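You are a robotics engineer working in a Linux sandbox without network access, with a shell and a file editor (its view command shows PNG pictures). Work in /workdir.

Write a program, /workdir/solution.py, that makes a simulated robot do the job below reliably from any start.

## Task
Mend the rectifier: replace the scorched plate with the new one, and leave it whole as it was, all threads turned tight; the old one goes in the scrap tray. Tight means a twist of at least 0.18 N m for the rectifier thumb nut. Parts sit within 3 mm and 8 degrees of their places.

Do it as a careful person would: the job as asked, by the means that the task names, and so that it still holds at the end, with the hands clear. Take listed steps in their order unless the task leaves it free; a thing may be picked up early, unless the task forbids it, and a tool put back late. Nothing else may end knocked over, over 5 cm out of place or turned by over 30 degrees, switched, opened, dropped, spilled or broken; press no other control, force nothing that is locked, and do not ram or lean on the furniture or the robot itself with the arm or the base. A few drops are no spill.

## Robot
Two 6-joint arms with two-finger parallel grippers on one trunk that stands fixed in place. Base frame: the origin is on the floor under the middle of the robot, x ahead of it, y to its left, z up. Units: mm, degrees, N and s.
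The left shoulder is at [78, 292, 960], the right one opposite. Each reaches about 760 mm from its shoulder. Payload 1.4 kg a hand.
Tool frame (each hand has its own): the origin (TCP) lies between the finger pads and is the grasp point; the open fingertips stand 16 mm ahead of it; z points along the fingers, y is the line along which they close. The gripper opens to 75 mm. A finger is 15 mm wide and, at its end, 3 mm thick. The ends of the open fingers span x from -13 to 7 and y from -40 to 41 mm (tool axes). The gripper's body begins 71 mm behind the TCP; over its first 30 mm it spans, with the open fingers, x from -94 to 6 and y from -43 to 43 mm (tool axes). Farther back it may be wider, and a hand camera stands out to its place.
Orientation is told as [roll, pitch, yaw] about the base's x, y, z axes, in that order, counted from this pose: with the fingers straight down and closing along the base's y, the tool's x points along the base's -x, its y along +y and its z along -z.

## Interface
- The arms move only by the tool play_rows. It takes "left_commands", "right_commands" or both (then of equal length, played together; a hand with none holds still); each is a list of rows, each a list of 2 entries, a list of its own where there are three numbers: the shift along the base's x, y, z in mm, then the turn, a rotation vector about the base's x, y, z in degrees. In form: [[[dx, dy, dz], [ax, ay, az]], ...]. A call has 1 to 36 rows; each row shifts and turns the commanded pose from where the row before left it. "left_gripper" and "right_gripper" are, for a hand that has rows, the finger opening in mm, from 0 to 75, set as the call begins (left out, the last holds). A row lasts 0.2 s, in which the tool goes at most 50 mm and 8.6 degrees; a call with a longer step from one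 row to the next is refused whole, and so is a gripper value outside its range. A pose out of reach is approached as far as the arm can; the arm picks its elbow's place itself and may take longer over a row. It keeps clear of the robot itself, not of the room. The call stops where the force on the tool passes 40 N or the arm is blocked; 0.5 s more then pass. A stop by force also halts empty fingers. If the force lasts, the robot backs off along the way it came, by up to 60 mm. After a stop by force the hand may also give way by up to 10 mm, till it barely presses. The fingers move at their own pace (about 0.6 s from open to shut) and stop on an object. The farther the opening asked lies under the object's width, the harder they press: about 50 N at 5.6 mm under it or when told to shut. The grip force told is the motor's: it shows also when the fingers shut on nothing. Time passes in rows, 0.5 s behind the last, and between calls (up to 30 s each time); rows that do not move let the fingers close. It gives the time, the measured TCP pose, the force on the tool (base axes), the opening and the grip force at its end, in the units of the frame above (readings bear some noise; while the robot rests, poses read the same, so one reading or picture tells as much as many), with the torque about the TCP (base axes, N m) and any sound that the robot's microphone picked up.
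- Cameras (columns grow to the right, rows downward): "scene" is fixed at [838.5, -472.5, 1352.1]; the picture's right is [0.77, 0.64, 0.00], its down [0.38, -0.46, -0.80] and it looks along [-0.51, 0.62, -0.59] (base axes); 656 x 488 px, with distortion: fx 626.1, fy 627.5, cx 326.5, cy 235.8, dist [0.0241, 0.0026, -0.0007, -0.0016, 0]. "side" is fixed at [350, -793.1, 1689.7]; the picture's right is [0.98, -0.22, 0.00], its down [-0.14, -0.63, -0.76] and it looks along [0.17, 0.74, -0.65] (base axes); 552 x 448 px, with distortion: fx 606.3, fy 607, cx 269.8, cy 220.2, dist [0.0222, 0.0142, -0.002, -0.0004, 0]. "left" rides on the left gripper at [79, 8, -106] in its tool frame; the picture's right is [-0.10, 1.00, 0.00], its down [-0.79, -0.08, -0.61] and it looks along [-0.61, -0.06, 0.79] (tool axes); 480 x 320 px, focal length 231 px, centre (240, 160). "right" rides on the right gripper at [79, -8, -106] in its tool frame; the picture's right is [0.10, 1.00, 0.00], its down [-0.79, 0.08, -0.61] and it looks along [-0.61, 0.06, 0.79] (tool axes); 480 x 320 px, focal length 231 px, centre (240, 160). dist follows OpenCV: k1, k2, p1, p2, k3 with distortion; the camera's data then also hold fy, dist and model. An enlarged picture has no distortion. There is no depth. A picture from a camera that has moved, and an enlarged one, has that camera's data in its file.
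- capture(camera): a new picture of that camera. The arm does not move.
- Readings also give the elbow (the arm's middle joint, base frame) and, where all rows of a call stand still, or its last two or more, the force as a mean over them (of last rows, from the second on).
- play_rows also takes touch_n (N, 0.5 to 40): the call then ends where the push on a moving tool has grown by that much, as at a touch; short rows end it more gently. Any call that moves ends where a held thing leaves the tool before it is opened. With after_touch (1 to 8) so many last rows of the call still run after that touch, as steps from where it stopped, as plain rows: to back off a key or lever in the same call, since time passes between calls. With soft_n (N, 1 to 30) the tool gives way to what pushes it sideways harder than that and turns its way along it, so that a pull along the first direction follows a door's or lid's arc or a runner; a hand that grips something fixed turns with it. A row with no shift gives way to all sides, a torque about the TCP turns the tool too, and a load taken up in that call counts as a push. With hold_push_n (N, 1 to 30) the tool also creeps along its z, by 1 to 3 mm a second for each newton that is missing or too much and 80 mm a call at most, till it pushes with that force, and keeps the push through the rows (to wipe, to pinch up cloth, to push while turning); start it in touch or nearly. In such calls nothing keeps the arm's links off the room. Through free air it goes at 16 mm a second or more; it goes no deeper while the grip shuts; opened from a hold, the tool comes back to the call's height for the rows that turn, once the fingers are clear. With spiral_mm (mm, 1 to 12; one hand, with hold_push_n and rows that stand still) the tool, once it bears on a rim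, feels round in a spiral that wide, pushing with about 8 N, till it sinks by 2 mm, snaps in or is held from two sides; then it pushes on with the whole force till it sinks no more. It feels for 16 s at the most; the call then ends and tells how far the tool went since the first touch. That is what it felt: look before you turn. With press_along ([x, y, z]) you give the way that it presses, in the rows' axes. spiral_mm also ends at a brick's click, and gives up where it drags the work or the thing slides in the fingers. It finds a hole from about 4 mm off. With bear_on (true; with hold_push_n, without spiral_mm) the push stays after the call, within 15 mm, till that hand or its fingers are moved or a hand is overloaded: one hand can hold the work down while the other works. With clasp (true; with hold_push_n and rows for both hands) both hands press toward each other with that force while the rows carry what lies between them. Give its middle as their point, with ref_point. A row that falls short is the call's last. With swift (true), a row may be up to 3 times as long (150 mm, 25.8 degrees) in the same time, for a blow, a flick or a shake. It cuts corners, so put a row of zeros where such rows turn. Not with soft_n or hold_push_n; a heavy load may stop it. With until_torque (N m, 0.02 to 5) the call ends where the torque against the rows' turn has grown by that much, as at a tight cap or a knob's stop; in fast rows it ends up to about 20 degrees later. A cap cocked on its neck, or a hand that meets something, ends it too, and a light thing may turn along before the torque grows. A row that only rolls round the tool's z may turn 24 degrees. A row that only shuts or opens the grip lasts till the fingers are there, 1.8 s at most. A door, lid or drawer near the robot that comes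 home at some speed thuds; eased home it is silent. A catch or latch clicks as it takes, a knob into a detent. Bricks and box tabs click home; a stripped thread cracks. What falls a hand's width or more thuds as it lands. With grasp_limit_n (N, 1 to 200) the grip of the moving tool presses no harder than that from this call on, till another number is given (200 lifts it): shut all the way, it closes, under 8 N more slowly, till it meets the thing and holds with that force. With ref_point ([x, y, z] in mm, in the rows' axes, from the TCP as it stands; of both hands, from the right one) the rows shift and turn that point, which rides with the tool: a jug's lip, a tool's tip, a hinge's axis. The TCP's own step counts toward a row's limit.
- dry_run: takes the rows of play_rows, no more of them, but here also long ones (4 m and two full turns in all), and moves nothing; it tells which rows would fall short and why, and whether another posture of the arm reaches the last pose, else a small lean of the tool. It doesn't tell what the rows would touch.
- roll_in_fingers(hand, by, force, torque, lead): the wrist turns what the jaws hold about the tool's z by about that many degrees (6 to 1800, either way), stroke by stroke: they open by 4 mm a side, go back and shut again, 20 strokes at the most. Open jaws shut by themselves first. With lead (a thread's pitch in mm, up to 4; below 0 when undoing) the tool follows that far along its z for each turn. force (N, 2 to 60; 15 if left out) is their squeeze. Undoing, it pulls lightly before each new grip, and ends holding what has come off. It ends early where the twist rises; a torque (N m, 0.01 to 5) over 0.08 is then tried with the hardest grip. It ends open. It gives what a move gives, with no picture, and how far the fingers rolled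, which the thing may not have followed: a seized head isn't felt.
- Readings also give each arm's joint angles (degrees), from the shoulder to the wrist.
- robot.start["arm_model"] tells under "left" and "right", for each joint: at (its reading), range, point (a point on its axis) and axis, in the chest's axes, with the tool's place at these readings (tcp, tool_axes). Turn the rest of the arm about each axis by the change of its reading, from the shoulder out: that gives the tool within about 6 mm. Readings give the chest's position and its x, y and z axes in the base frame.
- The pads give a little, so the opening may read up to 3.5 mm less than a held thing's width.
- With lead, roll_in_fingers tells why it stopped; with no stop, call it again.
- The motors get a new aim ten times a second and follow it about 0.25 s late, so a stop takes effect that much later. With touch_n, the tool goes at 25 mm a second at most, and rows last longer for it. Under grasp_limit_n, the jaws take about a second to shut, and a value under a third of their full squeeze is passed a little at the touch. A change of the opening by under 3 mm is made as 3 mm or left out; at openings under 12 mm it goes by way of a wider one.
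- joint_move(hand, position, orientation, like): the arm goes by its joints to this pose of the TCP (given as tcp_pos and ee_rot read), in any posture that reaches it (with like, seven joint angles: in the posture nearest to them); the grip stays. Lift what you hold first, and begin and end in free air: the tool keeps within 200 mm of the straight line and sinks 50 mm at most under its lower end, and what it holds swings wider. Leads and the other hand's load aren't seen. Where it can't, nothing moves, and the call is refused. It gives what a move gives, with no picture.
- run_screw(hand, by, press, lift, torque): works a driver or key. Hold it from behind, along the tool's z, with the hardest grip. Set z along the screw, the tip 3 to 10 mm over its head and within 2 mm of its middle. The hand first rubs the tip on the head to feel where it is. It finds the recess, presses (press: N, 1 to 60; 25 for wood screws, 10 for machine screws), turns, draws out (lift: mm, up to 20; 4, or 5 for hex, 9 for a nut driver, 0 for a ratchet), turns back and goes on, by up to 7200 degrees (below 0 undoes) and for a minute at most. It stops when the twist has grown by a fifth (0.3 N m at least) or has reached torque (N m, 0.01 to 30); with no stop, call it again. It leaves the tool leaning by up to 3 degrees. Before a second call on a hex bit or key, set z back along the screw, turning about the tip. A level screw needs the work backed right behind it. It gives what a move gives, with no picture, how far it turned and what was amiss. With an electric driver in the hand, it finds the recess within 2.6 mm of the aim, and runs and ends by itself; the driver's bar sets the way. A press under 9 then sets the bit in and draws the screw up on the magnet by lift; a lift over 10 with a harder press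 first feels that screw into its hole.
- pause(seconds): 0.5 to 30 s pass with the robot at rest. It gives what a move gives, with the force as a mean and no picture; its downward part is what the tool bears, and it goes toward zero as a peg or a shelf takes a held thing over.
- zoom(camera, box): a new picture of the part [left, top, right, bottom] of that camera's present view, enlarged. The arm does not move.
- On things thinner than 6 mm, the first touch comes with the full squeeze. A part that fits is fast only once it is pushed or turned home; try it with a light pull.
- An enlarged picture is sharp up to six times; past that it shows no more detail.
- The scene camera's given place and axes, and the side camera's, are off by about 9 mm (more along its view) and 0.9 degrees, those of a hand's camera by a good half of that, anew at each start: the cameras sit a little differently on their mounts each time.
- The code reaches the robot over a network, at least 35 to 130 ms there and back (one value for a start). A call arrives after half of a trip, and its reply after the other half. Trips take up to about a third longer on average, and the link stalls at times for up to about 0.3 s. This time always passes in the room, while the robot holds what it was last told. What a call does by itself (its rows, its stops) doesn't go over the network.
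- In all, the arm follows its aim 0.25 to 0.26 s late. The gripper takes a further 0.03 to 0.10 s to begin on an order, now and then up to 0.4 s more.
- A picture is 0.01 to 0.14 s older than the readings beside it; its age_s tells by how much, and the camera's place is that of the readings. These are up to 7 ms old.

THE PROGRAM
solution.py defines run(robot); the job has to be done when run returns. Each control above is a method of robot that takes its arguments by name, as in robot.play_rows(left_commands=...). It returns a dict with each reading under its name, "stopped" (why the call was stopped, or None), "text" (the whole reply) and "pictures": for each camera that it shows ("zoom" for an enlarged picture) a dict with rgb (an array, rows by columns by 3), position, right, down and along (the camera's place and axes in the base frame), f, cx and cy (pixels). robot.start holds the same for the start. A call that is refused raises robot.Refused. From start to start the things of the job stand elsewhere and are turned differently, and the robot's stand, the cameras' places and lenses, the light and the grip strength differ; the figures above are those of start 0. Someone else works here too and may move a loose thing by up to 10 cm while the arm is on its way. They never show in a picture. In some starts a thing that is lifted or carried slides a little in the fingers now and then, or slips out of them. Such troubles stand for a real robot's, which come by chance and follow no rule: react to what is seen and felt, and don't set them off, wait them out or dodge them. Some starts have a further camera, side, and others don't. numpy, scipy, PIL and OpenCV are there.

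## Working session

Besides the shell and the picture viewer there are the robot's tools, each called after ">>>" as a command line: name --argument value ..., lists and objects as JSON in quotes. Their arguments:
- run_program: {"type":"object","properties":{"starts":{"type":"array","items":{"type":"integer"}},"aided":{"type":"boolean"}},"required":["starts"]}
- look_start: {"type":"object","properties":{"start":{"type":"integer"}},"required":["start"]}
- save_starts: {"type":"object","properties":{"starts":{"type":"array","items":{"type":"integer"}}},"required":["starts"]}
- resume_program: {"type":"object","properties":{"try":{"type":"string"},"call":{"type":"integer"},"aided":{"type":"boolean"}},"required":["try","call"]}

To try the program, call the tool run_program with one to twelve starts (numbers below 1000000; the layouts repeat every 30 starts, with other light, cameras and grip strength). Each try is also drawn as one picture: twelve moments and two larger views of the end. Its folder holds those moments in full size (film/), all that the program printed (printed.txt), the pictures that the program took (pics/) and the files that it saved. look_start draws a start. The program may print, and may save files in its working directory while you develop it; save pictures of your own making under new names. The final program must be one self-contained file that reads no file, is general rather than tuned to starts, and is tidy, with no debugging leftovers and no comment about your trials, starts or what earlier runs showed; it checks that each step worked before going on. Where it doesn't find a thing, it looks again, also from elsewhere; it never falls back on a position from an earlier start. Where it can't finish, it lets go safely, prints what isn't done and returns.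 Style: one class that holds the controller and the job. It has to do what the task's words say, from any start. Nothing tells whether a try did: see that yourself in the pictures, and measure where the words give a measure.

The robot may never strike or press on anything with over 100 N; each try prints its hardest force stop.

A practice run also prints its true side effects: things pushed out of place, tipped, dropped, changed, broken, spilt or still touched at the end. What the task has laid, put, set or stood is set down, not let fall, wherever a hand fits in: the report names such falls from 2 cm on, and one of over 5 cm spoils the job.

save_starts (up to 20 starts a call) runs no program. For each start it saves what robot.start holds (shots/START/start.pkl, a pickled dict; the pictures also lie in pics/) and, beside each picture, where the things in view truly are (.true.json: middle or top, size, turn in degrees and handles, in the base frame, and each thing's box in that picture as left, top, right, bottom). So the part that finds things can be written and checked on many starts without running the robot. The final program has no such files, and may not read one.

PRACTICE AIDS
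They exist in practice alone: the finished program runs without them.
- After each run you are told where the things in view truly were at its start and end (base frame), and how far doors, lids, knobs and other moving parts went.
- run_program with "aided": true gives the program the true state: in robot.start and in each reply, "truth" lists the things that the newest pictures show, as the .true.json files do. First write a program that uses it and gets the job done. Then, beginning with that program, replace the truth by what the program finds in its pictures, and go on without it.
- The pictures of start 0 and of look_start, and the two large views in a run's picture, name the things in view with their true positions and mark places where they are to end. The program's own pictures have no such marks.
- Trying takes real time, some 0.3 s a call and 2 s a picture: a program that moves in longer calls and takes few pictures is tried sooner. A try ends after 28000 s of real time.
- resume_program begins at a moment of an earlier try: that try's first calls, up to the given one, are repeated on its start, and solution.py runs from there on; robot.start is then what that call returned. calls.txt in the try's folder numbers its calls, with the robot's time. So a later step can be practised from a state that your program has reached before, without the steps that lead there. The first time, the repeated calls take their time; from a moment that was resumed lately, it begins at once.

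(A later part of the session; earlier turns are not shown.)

```bash
cd /workdir && grep -v '^$' runs/023_start3/printed.txt | cut -c1-170 | head -230
```

```text
   0    0.0 prepare 
   1    4.2   find_stack 
   5    7.6     stack [476.8 205.5 732.5] d [2.1 3.8 2.4] fix [-0. -0. -0.] yaw -44.0 (-1, 0, 1) q=0.94
   7   12.9   stack [476.7 210.  734.6] d [-0.1  4.4  2.1] fix [-0.2 -0.   0.1] yaw -44.4 (-1, 0, 1) q=0.95
   9   17.9   stack [475.  210.2 735.5] d [-1.8  0.3  0.9] fix [-0.3 -0.2  0.4] yaw -44.8 (-1, 0, 1) q=0.93
  11   20.9   stack [475.  209.5 735.1] d [ 0.  -0.7 -0.3] fix [0.1 0.6 0. ] yaw -44.8 (-1, 0, 1) q=0.94
  11   20.9   find new plate
  13   23.9     bench new plate 100 False S[31.5 38.2  0. ]y33 -> S[33.8 19.5 21.2]y91 q=0.42
  14   23.9     bench new plate 100 True S[-103.4  -47.9    0. ]y33 -> S[-151.7   -4.4   16.3]y90 q=0.80
  14   23.9   find scrap tray
  16   27.3     bench scrap tray 100 True S[32.4 36.3  0. ]y33 -> S[125.7 -18.7   1.9]y83 q=0.50
  16   27.3   free_spot 30 50 ()
  18   30.3   < free_spot  -> S[ -28. -104.    0.]y0 
  19   33.7   calibrate_fingers 
  23   35.5   < calibrate_fingers  -> True 
  25   39.0   stack [475.  209.7 739.4] d [-0.1  0.3 -0.4] fix [-0.2 -0.4  0.3] yaw -44.6 (-1, 0, 1) q=0.94
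  27   43.4   stack [475.8 209.  739.4] d [ 0.7 -0.6 -0.1] fix [-0.   0.4 -0.1] yaw -44.7 (-1, 0, 1) q=0.95
  29   48.6   stack [475.8 209.1 739.5] d [-0.   0.   0.2] fix [-0.1  0.2  0.2] yaw -44.8 (-1, 0, 1) q=0.93
  29   48.6 take_apart 
  29   48.6   bring thumb nut park
  29   48.6     take_off thumb nut
  29   48.6       unscrew 
  31   51.2         stack [475.8 208.9 739.7] d [ 0.1 -0.2  0.2] fix [ 0.1  0.1 -0.4] yaw -44.8 (-1, 0, 1) q=0.93
  31   51.2         < nut_arc  -> (-77.4,52.6) 
  33   54.4         stack [476.1 209.  739.7] d [0.3 0.1 0. ] fix [-0.1 -0.   0. ] yaw -44.8 (-1, 0, 1) q=0.91
  33   54.4         < see_on_stud view thumb nut -> S[  0.    0.  120.2]y-0 
  36   61.5         < settle S[ -3.4   2.2 125.2]y-33 1.5 -> None tip S[ -2.1   2.3 125.5]y-33 gap 44.0 F [-0.2, -1.2, -0.8] T 0.0
  37   65.7         < stroke -77.4 52.6 120.2 12.0 -> None tip S[ -0.4  -3.9 125.9]y97 gap 24.8 F [-0.3, 0.7, -0.1] T -0.03
  39   73.6         < stroke -77.4 52.6 120.5 0 -> None tip S[  0.5  -5.4 126.9]y96 gap 24.3 F [-1.5, 0.9, 0.7] T -0.06
  41   81.4         < stroke -77.4 52.6 120.9 0 -> None tip S[  0.7  -4.9 125.6]y96 gap 24.3 F [-0.6, 1.0, 0.6] T -0.06
  43   85.0         stack [475.7 208.9 739.8] d [-0.4 -0.1  0.1] fix [0.  0.1 0.2] yaw -44.9 (-1, 0, 1) q=0.91
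  43   85.0         < see_on_stud view thumb nut -> S[  0.    0.  120.4]y-0 
  44   90.3         < stroke -77.4 52.6 120.4 0 -> None tip S[  0.9  -5.  126.2]y97 gap 24.8 F [-1.0, 0.9, 0.0] T -0.06
  46   98.1         < stroke -77.4 52.6 120.8 0 -> None tip S[  0.5  -4.9 126.5]y97 gap 24.6 F [-0.2, 0.8, 0.2] T -0.07
  48  105.9         < stroke -77.4 52.6 121.1 0 -> None tip S[  0.5  -5.7 126.9]y96 gap 24.3 F [-0.4, -0.1, 0.1] T -0.06
  50  109.6         stack [475.8 209.4 739.8] d [ 0.   0.5 -0. ] fix [-0.1 -0.2  0.2] yaw -44.7 (-1, 0, 1) q=0.91
  50  109.6         < see_on_stud view thumb nut -> S[  0.    0.  122.6]y-0 
  51  114.7         < stroke -77.4 52.6 122.6 0 -> None tip S[  0.8  -6.2 127.3]y96 gap 24.6 F [-0.6, 0.3, -1.7] T -0.06
  53  122.5         < stroke -77.4 52.6 123.0 0 -> None tip S[  1.   -6.6 128.3]y96 gap 24.8 F [-0.1, 0.2, 0.1] T -0.06
  56  129.7         < settle S[ -3.4   2.2 128.4]y-33 1.5 -> None tip S[ -3.5   2.7 129.7]y-33 gap 43.8 F [0.7, -0.4, -0.5] T 0.03
  57  133.9         < stroke -77.4 52.6 123.4 0 -> None tip S[  0.   -4.5 130.3]y96 gap 24.2 F [-0.7, 0.1, 0.0] T -0.07
  59  137.6         stack [475.5 209.6 739.8] d [-0.3  0.2  0. ] fix [-0.  -0.1  0.8] yaw -44.8 (-1, 0, 1) q=0.91
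  59  137.6         < see_on_stud view thumb nut -> S[  0.    0.  123.4]y0 
  62  144.3         < settle S[ -3.4   2.2 128.4]y-33 1.5 -> None tip S[ -2.2   2.5 128.3]y-33 gap 44.2 F [1.2, -0.1, 0.2] T 0.0
  63  148.5         < stroke -77.4 52.6 123.4 0 -> None tip S[  1.2  -5.5 128.8]y97 gap 24.3 F [1.1, 0.1, 0.8] T -0.09
  65  156.4         < stroke -77.4 52.6 123.8 0 -> None tip S[  1.   -5.4 128.8]y96 gap 24.8 F [0.2, -0.2, 1.2] T -0.04
  67  164.2         < stroke -77.4 52.6 124.1 0 -> None tip S[  0.8  -5.7 130.2]y96 gap 24.5 F [0.3, 1.1, -0.1] T -0.08
  69  167.8         stack [475.3 209.7 739.8] d [-0.2  0.1  0. ] fix [-0.  -0.   0.6] yaw -44.8 (-1, 0, 1) q=0.91
  69  167.8         < see_on_stud view thumb nut -> S[  0.    0.  125.3]y-0 
  70  172.9         < stroke -77.4 52.6 125.3 0 -> None tip S[  0.9  -5.2 129.4]y96 gap 24.2 F [0.3, -0.5, 1.0] T -0.03
  72  176.1         < comes_off 125.7 52.6 -> False tip S[  0.8  -4.8 129.5]y98 gap 24.2 F [0.9, 0.6, -0.9] T -0.01
  74  183.9         < stroke -77.4 52.6 125.7 0 -> None tip S[  0.8  -4.5 131. ]y96 gap 24.8 F [-0.4, -1.3, 0.7] T -0.08
  76  187.1         < comes_off 126.0 52.6 -> False tip S[  0.9  -4.3 131. ]y97 gap 24.8 F [0.0, 0.0, 0.9] T -0.01
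  78  194.9         < stroke -77.4 52.6 126.0 0 -> None tip S[  0.5  -5.6 130.7]y96 gap 24.6 F [-0.3, 0.9, -0.3] T -0.08
  80  198.1         < comes_off 126.4 52.6 -> False tip S[  0.6  -4.7 130.7]y98 gap 24.6 F [-0.6, -0.1, -0.1] T 0.03
  82  201.7         stack [475.1 209.8 739.9] d [-0.2  0.1  0. ] fix [-0.  -0.1  0.5] yaw -44.9 (-1, 0, 1) q=0.91
  82  201.7         < see_on_stud view thumb nut -> S[  0.    0.  124.9]y0 
  83  206.9         < stroke -77.4 52.6 124.9 0 -> None tip S[  0.5  -5.1 131.3]y97 gap 24.2 F [-1.7, -0.2, 0.0] T -0.07
  85  209.8         < comes_off 125.2 52.6 -> False tip S[  1.   -5.6 131.3]y98 gap 24.2 F [-0.6, 0.1, 0.3] T -0.01
  87  217.7         < stroke -77.4 52.6 125.2 0 -> None tip S[  0.3  -5.4 130.3]y97 gap 24.6 F [-2.0, 0.2, -0.4] T -0.05
  88  219.4         < comes_off 125.6 52.6 -> True tip S[  0.4  -5.7 136.3]y98 gap 24.6 F [-1.3, 0.6, -0.5] T -0.01
  89  221.2       < lift_off  -> None tip S[ -0.4  -6.4 147.9]y97 gap 24.6 F [-1.5, 1.7, -1.4] T -0.02
  89  221.2     park thumb nut
  89  221.2       free_spot 17.7 25.7
  91  226.6       < free_spot  -> S[  -4. -104.    0.]y0 
  92  226.6       load [ 1.  -0.2  1.4] [-0.3 -0.8 -0. ] q=0.79
  94  231.3       < release  -> None tip S[ -11.8 -105.9    5.8]y-0 gap 47.7 F [-0.5, -0.5, 0.2] T 0.04
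  96  232.9       bench thumb nut 12 True S[  -9.7 -107.2    1.7]y-0 -> S[ -11.2 -107.1    2.4]y-0 q=0.77
  96  232.9   bring pressure ring park
  96  232.9     take_off pressure ring
  98  236.4       stack [474.9 209.4 739.9] d [-0.3 -0.4 -0. ] fix [0.2 0.2 0.3] yaw -44.9 (-1, 0, 1) q=0.92
  98  236.4       < see_on_stud view pressure ring -> S[  0.    0.  112.5]y0 
 100  238.9       stack [474.6 208.8 740. ] d [-0.2 -0.6  0.1] fix [0.2 0.3 0.2] yaw -45.0 (-1, 0, 1) q=0.93
 103  245.6       < settle S[ -4.   -0.  113.5]y0 1.5 -> None tip S[ -4.6   0.  112.9]y0 gap 50.7 F [-1.1, 0.3, -1.1] T 0.02
 104  246.7       < grasp pressure ring S[  0.    0.  111.5]y0 -> None tip S[ -4.3   0.1 113.1]y0 gap 26.9 F [0.1, -0.7, 0.0] T 0.01
 105  249.3       < lift_off  -> None tip S[ -5.3  -0.9 145.1]y0 gap 26.9 F [-1.0, 0.3, -1.4] T -0.01
 105  249.3     park pressure ring
 105  249.3       free_spot 19 27.0
 107  252.3       < free_spot  -> S[-92. -64.   0.]y0 
 108  252.3       load [ 0.5 -0.1  0.9] [ 0.1  0.3 -0. ] q=0.78
 110  256.6       < release  -> None tip S[-96.9 -63.7   2. ]y-0 gap 49.8 F [-0.6, 0.2, -0.3] T -0.01
 112  258.1       bench pressure ring 12 True S[-92.5 -63.7   0.9]y-0 -> S[-92.7 -63.8   0.4]y-0 q=0.88
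 112  258.1   bring insulator park
 112  258.1     take_off insulator
 114  261.5       stack [474.5 208.3 740. ] d [-0.2 -0.4 -0. ] fix [0.1 0.2 0.3] yaw -45.1 (-1, 0, 1) q=0.92
 114  261.5       < see_on_stud view insulator -> S[  0.    0.  105.5]y-0 
 116  264.4       stack [474.5 208.1 739.9] d [ 0.  -0.2 -0.1] fix [-0.   0.1  0. ] yaw -45.0 (-1, 0, 1) q=0.93
 118  268.9       < settle S[ -4.    0.  105.5]y-0 1.5 -> None tip S[ -3.8  -0.1 106. ]y-0 gap 45.8 F [-0.3, 0.6, -1.0] T -0.02
 119  270.3       < grasp insulator S[  0.    0.  103.5]y-0 -> None tip S[ -3.8   0.4 106.1]y-0 gap 22.7 F [-0.5, 0.0, 0.4] T -0.01
 120  273.1       < lift_off  -> None tip S[ -3.7  -0.1 148.9]y-0 gap 22.7 F [0.4, -0.4, 0.2] T 0.0
 120  273.1     park insulator
 120  273.1       free_spot 17 25.0
 122  275.5       < free_spot  -> S[  36. -104.    0.]y0 
 123  275.5       load [-0.6 -0.1 -0.1] [ 0.1  0.2 -0. ] q=0.78
 125  279.8       < release  -> None tip S[  31.7 -103.9    4.2]y-0 gap 45.8 F [-0.5, 0.3, -1.2] T -0.02
 127  281.4       bench insulator 12 True S[  35.  -103.8    2. ]y-0 -> S[  33.  -103.1    3.4]y-0 q=0.60
 127  281.4   bring red lug park
 127  281.4     take_off red lug
 129  284.8       stack [474.8 209.3 740. ] d [0.3 1.1 0.1] fix [-0.1 -0.6  0. ] yaw -45.0 (-1, 0, 1) q=0.94
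 129  284.8       < see_on_stud view red lug -> S[ 0.  0. 96.]y-1 
 131  290.7       stack [474.9 209.5 739.9] d [ 0.1  0.2 -0.1] fix [-0.1 -0.1  0.1] yaw -45.1 (-1, 0, 1) q=0.93
 133  294.6       < grasp red lug S[ 0.   0.  95.5]y-1 -> None tip S[ -5.3 -14.   97.9]y-1 gap 48.2 F [0.0, -0.1, 0.2] T 0.03
 134  297.6       < lift_off  -> None tip S[ -4.7 -12.7 149.9]y-1 gap 48.2 F [-0.3, 1.5, 0.2] T 0.0
 134  297.6     park red lug
 134  297.6       free_spot 16 37.5
 136  299.9       < free_spot  -> S[ -60. -128.    0.]y0 
 137  299.9       load [ 2.7  0.1 -0.2] [6.4 1.  0. ] q=0.74
 139  304.2       < release  -> None tip S[ -71.1 -134.4    6.9]y-0 gap 70.9 F [-3.1, 0.2, 3.9] T 0.02
 141  305.8       bench red lug 12 True S[ -65.8 -115.5    2.4]y-0 -> S[ -63.5 -114.8    0.7]y-0 q=0.87
 141  305.8   bring plate park
 141  305.8     take_off plate
 143  309.7       stack [475.  209.6 740. ] d [0.1 0.1 0.1] fix [-0.  -0.1 -0.2] yaw -45.1 (-1, 0, 1) q=0.95
 143  309.7       < see_on_stud view plate -> S[ 0.  0. 88.]y-0 
 145  314.9       stack [474.9 209.5 740.2] d [-0.1 -0.1  0.1] fix [ 0.1  0.  -0. ] yaw -45.1 (-1, 0, 1) q=0.94
 147  318.6       < grasp plate S[ 0.   0.  87.5]y-0 -> None tip S[-4.7  0.4 89.8]y0 gap 48.8 F [-1.3, 0.0, 0.4] T -0.05
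 148  322.0       < lift_off  -> None tip S[ -4.3  -0.2 148.4]y-0 gap 48.8 F [0.3, -0.2, 0.5] T 0.01
 148  322.0     park plate
 148  322.0       free_spot 30 38.0
 150  324.5       < free_spot  -> S[  92. -128.    0.]y0 
 151  324.5       load [ 1.5 -0.1 -0.2] [ 0.9 -0.2 -0.1] q=0.88
 153  328.8       < release  -> None tip S[  84.8 -129.     4.3]y0 gap 71.8 F [-0.1, -0.3, -0.1] T 0.02
 155  330.4       bench plate 12 True S[  90.2 -129.     2.4]y-0 -> S[  90.3 -129.2    2.6]y-0 q=0.93
 155  330.4   bring spacer park
 155  330.4     take_off spacer
 157  334.4       stack [474.6 208.8 739.9] d [-0.3 -0.7 -0.2] fix [0.1 0.2 0.1] yaw -45.1 None q=0.88
 157  334.4       < see_on_stud view spacer -> S[ 0.   0.  82.6]y-0 
 159  337.9       stack [474.5 208.6 740. ] d [-0.1 -0.2  0. ] fix [ 0.   0.1 -0.1] yaw -44.9 None q=0.85
 161  342.4       < settle S[-4.   0.  82.3]y-0 1.5 -> None tip S[-3.9 -0.2 82.9]y-0 gap 37.8 F [0.8, -0.8, 0.9] T 0.01
 162  343.4       < grasp spacer S[ 0.   0.  79.5]y-0 -> None tip S[-3.8  0.1 82.9]y-0 gap 14.9 F [-0.9, 0.0, -0.4] T -0.01
 163  347.0       < lift_off  -> None tip S[ -4.    0.1 148.7]y-0 gap 14.9 F [-0.3, 0.4, -0.6] T 0.01
 163  347.0     park spacer
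 163  347.0       free_spot 13 21.0
 165  349.8       < free_spot  -> S[-108. -104.    0.]y0 
 166  349.8       load [ 0.2 -0.3  0.4] [-3.  -1.5  0. ] q=0.67
 168  354.1       < release  -> None tip S[-116.9 -106.2    3.1]y-0 gap 37.9 F [-0.1, -0.1, 0.3] T -0.03
 170  355.7       bench spacer 12 True S[-112.8 -106.3    0.5]y-0 -> S[-113.  -107.1    0.5]y-0 q=0.64
 170  355.7 scrap_old_plate 
 170  355.7   bring scorched plate scrap
 170  355.7     take_off scorched plate
 172  359.2       stack [474.8 209.1 740.1] d [0.3 0.5 0.1] fix [-0.1 -0.3  0.5] yaw -45.0 None q=0.89
 172  359.2       < see_on_stud view scorched plate -> S[ 0.   0.  71.9]y-0 
 174  364.9       stack [474.9 208.8 739.6] d [ 0.1 -0.3 -0.4] fix [-0.1  0.2  0.2] yaw -44.9 None q=0.80
 177  371.4       < settle S[-4.  0. 73.]y-0 1.5 -> None tip S[-4.1 -1.1 72.2]y-0 gap 71.8 F [-0.7, 0.8, -0.5] T 0.0
 178  372.9       < grasp scorched plate S[ 0.   0.  71.5]y-0 -> None tip S[-3.9 -0.7 72.3]y-0 gap 48.8 F [-0.8, 0.2, -0.7] T -0.02
 179  376.8       < lift_off  -> None tip S[ -4.7  -0.3 146.1]y-0 gap 48.8 F [0.1, 0.1, -0.4] T -0.02
 179  376.8     scrap scorched plate
 179  376.8       < place_in_tray  -> S[121.6 -19.6   4.3]y23 
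 181  380.3       bench scrap tray 40 True S[125.2 -18.1  -2.6]y83 -> S[127.9 -20.3   5.8]y84 q=0.65
 182  380.3       load [ 0.4 -0.3  1.6] [-1.5 -0.1 -0.1] q=0.71
 182  380.3       < place_in_tray  -> S[123.7 -21.8  11.7]y23 
 184  384.4       < release 62 -> None tip S[120.5 -21.8  10.3]y23 gap 61.8 F [-0.8, 0.3, -0.2] T 0.0
 186  387.0       bench scorched plate 30 True S[120.5 -21.9   9.8]y23 -> S[123.8 -18.4   6.4]y23 q=0.84
 186  387.0 fit_new_plate 
 186  387.0   bring new plate put_on
 186  387.0     pick_up new plate
 186  387.0       < way_to_grip new plate -> S[-152.1   -3.9   11.8]y0 
 188  392.8       bench new plate 25 True S[-152.1   -3.9   11.8]y0 -> S[-151.2   -4.5   16.4]y-0 q=0.93
 188  392.8       < way_to_grip new plate -> S[-151.2   -4.5   16.4]y-0 
 190  397.2       < settle S[-155.2   -4.5   17.9]y-0 1.5 -> None tip S[-156.3   -5.1   17.8]y-0 gap 71.8 F [0.6, 0.1, 0.7] T -0.04
 191  398.9       < grasp new plate S[-151.2   -4.5   16.4]y-0 -> None tip S[-156.1   -5.3   17.8]y-0 gap 48.8 F [0.2, -0.5, 0.2] T 0.04
 191  398.9     put_on new plate
 193  402.4       stack [474.6 208.7 739.4] d [-0.3 -0.1 -0.2] fix [ 0.1  0.1 -0.4] yaw -45.0 (-1, 0, 1) q=0.93
 194  402.4       load [ 0.7 -0.1  0.4] [0.7 0.2 0.1] q=0.89
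 196  407.8       < settle S[ -4.7   0.1 142.1]y-0 1.0 -> None tip S[ -4.5  -0.5 142.5]y-0 gap 48.8 F [-0.4, 0.1, -0.7] T 0.02
 197  410.0       < lower 129.0 None (0,0) -> True tip S[ -4.    0.3 129.3]y-0 gap 48.8 F [-0.3, -0.8, -0.3] T 0.01
 198  411.8       < lower 117.6 None (0,0) 4 -> True tip S[ -4.5  -0.1 119.5]y-0 gap 48.8 F [0.5, -0.2, 0.3] T 0.01
 199  413.7       < lower 106.2 None (0,0) 4 -> True tip S[ -4.5   0.6 106.6]y0 gap 48.8 F [0.0, -0.1, -0.5] T 0.02
 200  415.5       < lower 94.8 None (0,0) 4 -> True tip S[-4.6 -0.1 95.3]y-0 gap 48.8 F [-1.0, 0.6, 0.1] T 0.0
 201  417.3       < lower 83.4 None (0,0) 4 -> True tip S[-4.1  0.1 85.8]y-0 gap 48.8 F [1.3, -0.5, -0.8] T 0.04
 202  419.3       < lower 72.0 None (0,0) 4 -> True tip S[-4.3  0.9 73.7]y0 gap 48.8 F [0.7, 0.9, -0.3] T -0.01
 203  420.3       < release  -> None tip S[-4.3  0.7 73.9]y-0 gap 71.8 F [0.7, -0.3, 1.1] T 0.01
 205  421.9       stack [475.2 208.6 739.4] d [ 0.6 -0.1 -0. ] fix [-0.2  0.  -0.7] yaw -45.0 (-1, 0, 1) q=0.93
 205  421.9       < see_on_stud view new plate -> S[ 0.  0. 72.]y0 
 205  421.9 put_together 
 205  421.9   bring spacer put_on
 205  421.9     pick_up spacer
 205  421.9       < way_to_grip spacer -> S[-113.5 -107.7    1.1]y0 
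 207  429.8       bench spacer 25 True S[-113.5 -107.7    1.1]y0 -> S[-112.9 -107.6   -0.1]y-0 q=0.70
 207  429.8       < way_to_grip spacer -> S[-112.9 -107.6   -0.1]y0 
 210  436.2       < settle S[-116.9 -107.6    2.7]y0 1.5 -> None tip S[-117.6 -108.7    3. ]y-0 gap 37.8 F [-0.2, -0.7, 0.1] T -0.02
 211  437.1       < grasp spacer S[-112.9 -107.6   -0.1]y0 -> None tip S[-117.7 -108.6    3. ]y-0 gap 14.7 F [1.1, -0.3, -0.7] T 0.02
 211  437.1     put_on spacer
 213  440.8       stack [475.3 208.8 739.5] d [0.1 0.2 0.1] fix [-0.1 -0.1 -0.2] yaw -45.0 (-1, 0, 1) q=0.93
 214  440.8       load [ 0.6 -0.2 -0.2] [-0.2  0.4 -0. ] q=0.67
 217  448.1       < settle S[ -4.6   0.2 144. ]y0 1.0 -> None tip S[ -4.2   0.7 144.3]y-0 gap 14.7 F [-0.7, 0.5, -0.7] T 0.0
 218  450.4       < lower 129.0 None (0,0) -> True tip S[ -3.8   1.3 134. ]y0 gap 14.7 F [0.7, 0.3, 0.5] T 0.0
 219  452.4       < lower 116.8 None (0,0) 4 -> True tip S[ -4.1   0.9 121.8]y0 gap 14.7 F [-0.2, 0.0, -0.5] T 0.0
 220  454.3       < lower 104.5 None (0,0) 4 -> True tip S[ -4.7  -0.2 108.1]y0 gap 14.7 F [-1.3, -0.3, -0.4] T 0.03
 221  456.3       < lower 92.2 None (0,0) 4 -> True tip S[-5.1 -0.1 95.1]y0 gap 14.7 F [-1.1, 0.8, -0.4] T -0.03
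 222  458.3       < lower 80.0 None (0,0) 4 -> True tip S[-4.4 -0.4 84.5]y-0 gap 14.7 F [-1.2, -0.4, -0.5] T 0.02
 223  459.3       < release  -> None tip S[-4.5 -0.2 84.7]y0 gap 37.8 F [1.5, 1.0, 0.3] T 0.01
 225  460.8       stack [475.2 208.5 739.7] d [-0.1 -0.2  0.2] fix [ 0.1  0.1 -0.3] yaw -45.0 (-1, 0, 1) q=0.94
 225  460.8       < see_on_stud view spacer -> S[ 0.   0.  79.9]y-0 
 225  460.8   bring plate put_on
 225  460.8     pick_up plate
 225  460.8       < way_to_grip plate -> S[  89.1 -128.9    3.1]y-0 
 227  466.5       bench plate 25 True S[  89.1 -128.9    3.1]y-0 -> S[  89.1 -130.     2.1]y-0 q=0.93
 227  466.5       < way_to_grip plate -> S[  89.1 -130.     2.1]y-0 
 230  473.0       < settle S[  85.1 -130.     3.6]y-0 1.5 -> None tip S[  82.7 -129.5    3.9]y-0 gap 71.8 F [-0.8, 0.5, -0.9] T 0.03
 231  474.7       < grasp plate S[  89.1 -130.     2.1]y-0 -> None tip S[  82.5 -130.9    3.9]y-0 gap 48.6 F [0.7, -0.2, -0.2] T -0.02
 231  474.7     put_on plate
 233  478.6       stack [475.1 208.3 739.6] d [-0.1 -0.3 -0. ] fix [ 0.   0.1 -0.5] yaw -45.0 (-1, 0, 1) q=0.93
 234  478.6       load [ 2.2 -0.2 -0.1] [-1.5 -0.1  0.1] q=0.89
 236  483.8       < settle S[ -6.2   0.2 142.7]y-0 1.0 -> None tip S[ -6.1  -0.3 142.7]y-0 gap 48.6 F [-0.3, 0.4, -0.1] T 0.02
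 237  485.9       < lower 129.0 None (0,0) -> True tip S[ -5.9   0.3 130.5]y-0 gap 48.6 F [-0.7, -0.9, -1.2] T -0.01
 238  487.9       < lower 115.3 None (0,0) 4 -> True tip S[ -6.4   0.4 117.4]y-0 gap 48.6 F [0.9, -0.1, 0.4] T -0.04
 239  489.9       < lower 101.7 None (0,0) 4 -> True tip S[ -6.6   0.3 103.8]y-0 gap 48.6 F [0.6, 0.1, -0.3] T -0.01
 240  491.9       < lower 88.0 None (0,0) 4 -> True tip S[-6.5  0.6 89.1]y-0 gap 48.6 F [-0.6, 0.8, 0.2] T 0.02
 241  492.9       < release  -> None tip S[-6.5  0.7 89.1]y-0 gap 71.7 F [-0.3, -0.2, -0.7] T 0.02
 243  494.5       stack [475.1 208.8 739.8] d [-0.   0.6  0.1] fix [ 0.  -0.3 -0.2] yaw -45.0 (-1, 0, 1) q=0.93
 243  494.5       < see_on_stud view plate -> S[ 0.  0. 88.]y0 
 243  494.5   bring red lug put_on
 243  494.5     pick_up red lug
 243  494.5       < way_to_grip red lug -> S[ -64.4 -114.3    0.9]y-0 
 245  502.3       bench red lug 25 True S[ -64.4 -114.3    0.9]y-0 -> S[ -62.7 -115.1    0.1]y-0 q=0.82
 245  502.3       < way_to_grip red lug -> S[ -62.7 -115.1    0.1]y-0 
 247  507.2       < settle S[ -66.8 -128.6    2.1]y-0 1.5 -> None tip S[ -66.1 -127.9    2.7]y-0 gap 71.7 F [-0.5, 0.3, -0.2] T -0.01
 248  508.6       < grasp red lug S[ -62.7 -115.1    0.1]y-0 -> None tip S[ -66.1 -127.9    2.8]y-0 gap 47.8 F [-0.9, 0.3, 0.1] T -0.04
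 248  508.6     put_on red lug
 250  512.3       stack [475.  208.9 739.8] d [-0.1  0.1  0. ] fix [ 0.1 -0.1  0.2] yaw -45.0 (-1, 0, 1) q=0.94
 251  512.3       load [-1.8 -0.2  0.5] [-0.3  0.3 -0.4] q=0.80
 252  515.2       < settle S[ -2.2 -13.3 142.5]y0 1.0 -> None tip S[ -2.8 -12.7 142.7]y0 gap 47.8 F [-1.4, 0.2, -0.8] T 0.0
 253  517.4       < lower 129.0 None (0,0) -> True tip S[ -1.7 -13.1 130.6]y0 gap 47.8 F [0.4, 0.1, -0.6] T 0.0
 254  519.2       < lower 118.0 None (0,0) 4 -> True tip S[ -1.9 -12.1 120.7]y0 gap 47.8 F [-0.7, -0.1, 0.2] T 0.0
 255  521.2       < lower 107.0 None (0,0) 4 -> True tip S[ -2.4 -13.6 109.5]y0 gap 47.8 F [0.5, 0.2, 0.0] T 0.02
 256  523.2       < lower 96.0 None (0,0) 4 -> True tip S[ -2.7 -13.3  97.6]y0 gap 47.8 F [-1.5, 0.2, -0.9] T -0.01
 257  524.2       < release  -> None tip S[ -2.5 -13.5  97.7]y0 gap 70.7 F [-0.9, 0.6, -0.2] T -0.02
 259  525.8       stack [475.  208.7 739.8] d [ 0.  -0.3 -0. ] fix [-0.   0.1  0. ] yaw -45.0 (-1, 0, 1) q=0.91
 259  525.8       < see_on_stud view red lug -> S[ 0.   0.  98.2]y90 
 259  525.8     XX put_on red lug RuntimeError('it does not sit right') tip S[ -1.7 -12.1 112.7]y0 gap 70.7 F [1.2, -0.3, -0.1] T -0.01
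```

```bash
cd /workdir && grep -v '^$' runs/023_start3/printed.txt | cut -c1-150 | tail -n +231 | grep -v -e '< lower' -e '< settle' -e way_to_grip -e '< release'; head -c 1500 runs/023_start3/printed.txt >/dev/null; ls runs/023_start3
```

```text
red lug: it does not sit right
 259  525.8     recover red lug
 262  532.1       < see_on_stud view red lug -> S[ 0.  0. 96.]y-3 
 262  532.1     take_off red lug
 264  536.7       stack [474.9 208.8 739.8] d [-0.1  0.2  0. ] fix [ 0.  -0.1 -0. ] yaw -45.0 (-1, 0, 1) q=0.93
 264  536.7       < see_on_stud view red lug -> S[ 0.   0.  95.7]y-1 
 266  542.3       stack [474.9 209.  739.8] d [-0.   0.1  0. ] fix [ 0.  -0.1  0. ] yaw -45.0 (-1, 0, 1) q=0.89
 268  546.0       < grasp red lug S[ 0.   0.  95.5]y-1 -> None tip S[ -4.4 -13.9  97.7]y-1 gap 48.2 F [-0.1, 0.0, 1.7] T -0.01
 269  549.0       < lift_off  -> None tip S[ -5.9 -13.4 146.8]y-1 gap 48.2 F [0.6, 0.7, -0.3] T 0.01
 269  549.0     put_on red lug
 271  550.8       stack [474.8 208.5 739.9] d [-0.1 -0.4  0.1] fix [ 0.   0.2 -0.1] yaw -45.0 (-1, 0, 1) q=0.94
 272  550.8       load [ 1.3 -0.   0.7] [4.6 2.7 0.2] q=0.75
 280  563.8       stack [474.7 208.9 740. ] d [-0.1  0.4  0. ] fix [ 0.  -0.2 -0.1] yaw -45.0 (-1, 0, 1) q=0.91
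 280  563.8       < see_on_stud view red lug -> S[ 0.   0.  97.9]y86 
 280  563.8     XX put_on red lug RuntimeError('it does not sit right') tip S[ -4.4 -13.  111.4]y-0 gap 71.0 F [1.1, -0.9, -0.2] T 0.05
red lug: it does not sit right
 280  563.8     recover red lug
 283  570.6       < see_on_stud view red lug -> S[ 0.   0.  98.2]y-1 
 283  570.6     take_off red lug
 285  575.4       stack [474.5 208.2 740. ] d [-0.3 -0.7  0. ] fix [ 0.1  0.4 -0. ] yaw -45.0 (-1, 0, 1) q=0.92
 285  575.4       < see_on_stud view red lug -> S[ 0.   0.  95.6]y-0 
 287  581.1       stack [474.3 207.6 740. ] d [-0.2 -0.7  0. ] fix [ 0.1  0.4 -0.1] yaw -45.0 (-1, 0, 1) q=0.91
 290  587.0       < grasp red lug S[ 0.   0.  95.5]y-0 -> None tip S[ -4.6 -13.2  96.9]y-0 gap 48.0 F [-0.5, -0.2, -0.2] T 0.03
 291  590.0       < lift_off  -> None tip S[ -4.3 -13.1 147.2]y-0 gap 48.0 F [0.1, 0.0, -0.4] T 0.0
 291  590.0     put_on red lug
 293  591.4       stack [474.1 207.6 740. ] d [-0.2  0.  -0. ] fix [ 0.1 -0.  -0.3] yaw -45.0 (-1, 0, 1) q=0.94
 294  591.4       load [-1.5  0.8  3.8] [ -2.3   2.4 -10.3] q=0.70
 304  609.5       stack [474.3 208.6 739.9] d [ 0.3  1.  -0.1] fix [-0.1 -0.5  0.2] yaw -45.0 (-1, 0, 1) q=0.90
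 304  609.5       < see_on_stud view red lug -> S[ 0.   0.  96.4]y101 
 304  609.5     XX put_on red lug RuntimeError('it does not sit right') tip S[ -1.5 -13.6 114.8]y10 gap 71.0 F [0.3, 0.2, 0.4] T 0.03
red lug: it does not sit right
 304  609.5     recover red lug
 307  616.1       < see_on_stud view red lug -> S[ 0.   0.  96.4]y14 
 307  616.1     take_off red lug
 309  620.5       stack [474.3 209.1 739.9] d [-0.   0.5 -0. ] fix [-0.  -0.3 -0.2] yaw -45.0 (-1, 0, 1) q=0.91
 309  620.5       < see_on_stud view red lug -> S[ 0.   0.  99.1]y14 
 311  625.2       stack [474.1 208.4 739.9] d [-0.2 -0.7 -0. ] fix [0.1 0.3 0.2] yaw -45.0 (-1, 0, 1) q=0.88
 314  631.3       < grasp red lug S[ 0.   0.  95.5]y14 -> None tip S[ -1.4 -12.8  97.5]y14 gap 48.2 F [-1.1, 1.0, 1.1] T 0.02
 315  634.3       < lift_off  -> None tip S[ -1.6 -13.6 149.5]y14 gap 48.2 F [1.9, -0.4, -1.0] T 0.04
 315  634.3     put_on red lug
 317  636.1       stack [474.1 208.6 739.9] d [-0.   0.2  0. ] fix [-0.  -0.1 -0.1] yaw -45.0 (-1, 0, 1) q=0.94
 318  636.1       load [ 1.  -0.1  0.3] [ 5.9  2.  -0.3] q=0.76
 326  650.1       stack [474.2 208.5 739.9] d [ 0.1 -0.2 -0. ] fix [-0.   0.1 -0.1] yaw -45.0 (-1, 0, 1) q=0.89
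 326  650.1       < see_on_stud view red lug -> S[ 0.   0.  96.7]y-1 
 326  650.1   bring insulator put_on
 326  650.1     pick_up insulator
 328  658.1       bench insulator 25 True S[  33.5 -103.1    3.5]y0 -> S[  35.3 -103.9    1.5]y0 q=0.71
 331  663.3       < grasp insulator S[  35.3 -103.9    1.5]y0 -> None tip S[  31.3 -104.1    4.8]y-0 gap 22.7 F [-0.2, 0.2, -0.4] T -0.03
 331  663.3     put_on insulator
 333  666.9       stack [474.2 208.4 739.9] d [ 0.  -0.1  0.1] fix [-0.   0.1 -0.1] yaw -45.0 (-1, 0, 1) q=0.92
 334  666.9       load [-0.1 -0.1 -1. ] [ 0.3 -0.1 -0. ] q=0.82
 343  682.8       stack [474.1 208.2 740. ] d [-0.1 -0.2  0. ] fix [ 0.   0.1 -0.1] yaw -45.0 (-1, 0, 1) q=0.92
 343  682.8       < see_on_stud view insulator -> S[  0.    0.  105.3]y-0 
 343  682.8   bring pressure ring put_on
 343  682.8     pick_up pressure ring
 345  687.9       bench pressure ring 25 True S[-92.7 -63.    0.4]y0 -> S[-93.5 -62.2  -0.2]y-0 q=0.86
 349  695.7       < grasp pressure ring S[-93.5 -62.2  -0.2]y0 -> None tip S[-98.5 -62.5   1.4]y0 gap 26.9 F [0.0, 0.5, -0.9] T 0.0
 349  695.7     put_on pressure ring
 351  699.5       stack [474.  207.9 740. ] d [-0.2 -0.3  0. ] fix [0.1 0.2 0. ] yaw -45.0 (-1, 0, 1) q=0.92
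 352  699.5       load [ 1.4 -0.1  0.8] [ 0.2  0.1 -0. ] q=0.81
 362  716.6       stack [474.1 208.2 740. ] d [0.1 0.3 0. ] fix [-0.  -0.1 -0.1] yaw -45.0 (-1, 0, 1) q=0.91
 362  716.6       < see_on_stud view pressure ring -> S[  0.    0.  112.8]y-0 
 362  716.6   bring thumb nut put_on
 362  716.6     pick_up thumb nut
 364  721.5       bench thumb nut 25 True S[ -11.4 -105.2    2.2]y0 -> S[ -10.6 -106.     0.9]y0 q=0.75
 368  729.1       < grasp thumb nut S[ -10.6 -106.     0.9]y0 -> None tip S[ -14.7 -107.     7.1]y0 gap 24.6 F [0.5, -0.2, 0.4] T 0.02
 368  729.1     put_on thumb nut
 368  729.1       < nut_arc  -> (-77.5,52.5) 
 370  734.5       stack [474.4 208.7 740.2] d [0.4 0.4 0.2] fix [-0.2 -0.2  0.1] yaw -45.0 (-1, 0, 1) q=0.93
 371  734.5       load [ 0.2 -0.2 -1.2] [0.2 0.  0. ] q=0.79
 379  748.0       stack [474.3 208.8 740.2] d [-0.1  0.1  0. ] fix [ 0.1 -0.1 -0. ] yaw -45.0 (-1, 0, 1) q=0.93
 379  748.0       < see_on_stud view thumb nut -> S[  0.    0.  127.8]y-0 
 379  748.0 screw_on 
 379  748.0   < nut_arc  -> (-77.4,52.6) 
 381  750.8   stack [474.3 208.6 740.2] d [-0.  -0.1  0. ] fix [-0.1 -0.   0. ] yaw -45.0 (-1, 0, 1) q=0.93
 381  750.8   < see_on_stud view thumb nut -> S[  0.    0.  127.9]y-0 
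 384  759.2   !! play_rows stopped in row 12 (left hand): the torque grew by the amount asked; the commanded pose is now the measured one []
 384  759.2   < stroke 52.6 -77.4 127.9 2.5 -> None tip S[ -4.1   1.3 133.2]y-6 gap 24.6 F [0.4, -0.5, 1.0] T -0.08
 386  767.4   < stroke 52.6 -77.4 127.5 2.5 -> None tip S[ -3.9   1.3 132.2]y-29 gap 24.3 F [0.9, 0.3, 0.1] T 0.07
 388  775.1   !! play_rows stopped in row 15 (left hand): the torque grew by the amount asked; the commanded pose is now the measured one []
 388  775.1   < stroke 52.6 -77.4 127.1 2.5 -> None tip S[ -4.4   2.3 130.9]y-20 gap 24.3 F [1.1, -0.5, 2.5] T -0.05
 390  778.5   stack [474.1 207.7 740.2] d [-0.2 -0.9 -0. ] fix [0.1 0.4 0.1] yaw -45.0 (-1, 0, 1) q=0.94
 390  778.5   < see_on_stud view thumb nut -> S[  0.    0.  126.4]y-0 
 391  785.4   < stroke 52.6 -77.4 126.4 2.5 -> None tip S[ -3.    1.7 130.4]y-28 gap 24.2 F [1.1, 0.6, 0.2] T 0.0
 393  791.1   !! play_rows stopped in row 7 (left hand): the torque grew by the amount asked; the commanded pose is now the measured one []
 393  791.1   < stroke 52.6 -77.4 126.1 2.5 -> None tip S[ -1.3  -4.1 130.3]y94 gap 24.6 F [-1.1, -0.1, 0.0] T -0.06
 395  798.2   < stroke 52.6 -77.4 125.7 2.5 -> None tip S[ -6.1   4.  129.7]y-29 gap 24.8 F [0.4, -0.2, -0.3] T 0.06
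 397  801.9   stack [473.8 207.6 740.2] d [-0.2 -0.1  0. ] fix [0.1 0.1 0. ] yaw -45.0 (-1, 0, 1) q=0.94
 397  801.9   < see_on_stud view thumb nut -> S[  0.    0.  125.7]y-0 
 400  811.3   < stroke 52.6 -77.4 125.7 2.5 -> None tip S[ -4.7   3.6 130. ]y-31 gap 24.3 F [0.2, 0.0, -0.8] T 0.09
 402  820.3   < stroke 52.6 -77.4 125.3 2.5 -> None tip S[ -4.5   3.6 129.1]y-31 gap 24.2 F [1.6, -0.6, -0.8] T 0.07
 404  828.1   < stroke 52.6 -77.4 125.0 2.5 -> None tip S[ -5.7   4.4 129.8]y-31 gap 24.6 F [-0.6, 0.1, 0.1] T 0.06
 406  831.7   stack [473.6 207.5 740.3] d [-0.3 -0.1  0. ] fix [0.1 0.1 0.1] yaw -45.0 (-1, 0, 1) q=0.94
 406  831.7   < see_on_stud view thumb nut -> S[  0.    0.  124.7]y-0 
 407  834.5   !! play_rows stopped in row 7 (left hand): the torque grew by the amount asked; the commanded pose is now the measured one []
 407  834.5   < stroke 52.6 -77.4 124.7 2.5 -> None tip S[ -1.1  -3.4 128.3]y87 gap 24.6 F [-1.2, -0.1, 0.9] T -0.06
 409  839.1   !! play_rows stopped in row 8 (left hand): the torque grew by the amount asked; the commanded pose is now the measured one []
 409  839.1   < stroke 52.6 -77.4 124.4 2.5 -> None tip S[ -2.3  -5.2 128.7]y78 gap 24.2 F [-0.7, 0.8, -0.4] T -0.09
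 411  846.5   < stroke 52.6 -77.4 124.0 2.5 -> None tip S[ -3.6   3.1 128.2]y-28 gap 24.6 F [0.3, -0.8, -0.2] T 0.06
 413  850.1   stack [473.4 207.3 740.3] d [-0.1 -0.2  0. ] fix [0.  0.1 0. ] yaw -45.0 (-1, 0, 1) q=0.94
 413  850.1   < see_on_stud view thumb nut -> S[  0.   0. 124.]y0 
 414  856.5   < stroke 52.6 -77.4 124.0 2.5 -> None tip S[ -3.8   3.2 127.4]y-28 gap 24.2 F [2.1, 0.5, -3.5] T 0.05
 416  865.8   < stroke 52.6 -77.4 123.6 2.5 -> None tip S[ -3.9   2.8 128.3]y-28 gap 24.6 F [0.4, 0.1, -1.1] T 0.06
 418  871.6   !! play_rows stopped in row 6 (left hand): the torque grew by the amount asked; the commanded pose is now the measured one []
 418  871.6   < stroke 52.6 -77.4 123.3 2.5 -> None tip S[ -0.3  -3.6 127.8]y98 gap 24.8 F [-0.8, 0.7, 0.9] T -0.06
 420  873.8   stack [473.6 207.8 740.2] d [ 0.1  0.5 -0. ] fix [-0.1 -0.3 -0.4] yaw -45.0 (-1, 0, 1) q=0.94
 420  873.8   < see_on_stud view thumb nut -> S[  0.    0.  122.2]y-0 
 421  880.2   < stroke 52.6 -77.4 122.2 2.5 -> None tip S[ -4.    2.8 128.1]y-30 gap 24.6 F [0.7, 1.0, -0.3] T 0.05
 423  888.5   < stroke 52.6 -77.4 121.9 12.0 -> None tip S[ -2.3   1.2 125.8]y-30 gap 24.2 F [0.3, -0.7, 0.0] T 0.05
 425  896.7   < stroke 52.6 -77.4 121.5 12.0 -> None tip S[ -1.9   0.8 125.9]y-30 gap 24.5 F [-0.2, 0.9, -0.1] T 0.03
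 427  900.3   stack [473.5 207.2 740.2] d [-0.1 -0.6 -0.1] fix [ 0.1  0.3 -0.5] yaw -45.0 (-1, 0, 1) q=0.94
 427  900.3   < see_on_stud view thumb nut -> S[  0.    0.  121.9]y-0 
 428  906.6   < stroke 52.6 -77.4 121.9 12.0 -> None tip S[ -2.8   1.9 125.4]y-30 gap 24.8 F [-1.9, -0.1, -0.3] T 0.04
 430  915.2   < stroke 52.6 -77.4 121.6 12.0 -> None tip S[ -3.2   2.1 125.5]y-30 gap 24.5 F [-0.1, 0.5, -3.3] T 0.04
 432  925.0   < stroke 52.6 -77.4 121.2 12.0 -> None tip S[ -3.6   2.1 126.2]y-30 gap 24.2 F [1.4, -1.4, -0.4] T 0.06
 434  928.6   stack [473.4 206.3 740.1] d [-0.1 -0.9 -0. ] fix [ 0.1  0.5 -0.4] yaw -45.0 (-1, 0, 1) q=0.94
 434  928.6   < see_on_stud view thumb nut -> S[  0.    0.  119.9]y0 
 438  938.3   !! play_rows stopped in row 9 (left hand): the torque grew by the amount asked; the commanded pose is now the measured one []
 438  938.3   < stroke 52.6 -77.4 119.9 12.0 -> None tip S[ -3.2  -0.9 124. ]y47 gap 24.5 F [-0.6, -0.3, -0.3] T -0.35
 439  941.4   tighten 120 52.6
 445  950.1   < tighten  -> True 
 445  950.1 withdraw 
The rectifier is mended.
 446  954.3 END
calls.txt
ck112.pkl
ck127.pkl
ck141.pkl
ck155.pkl
ck170.pkl
ck186.pkl
ck205.pkl
ck225.pkl
ck243.pkl
ck29.pkl
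ck326.pkl
ck343.pkl
ck362.pkl
ck379.pkl
ck96.pkl
film
film.png
pics
printed.txt
solution.py
v
```

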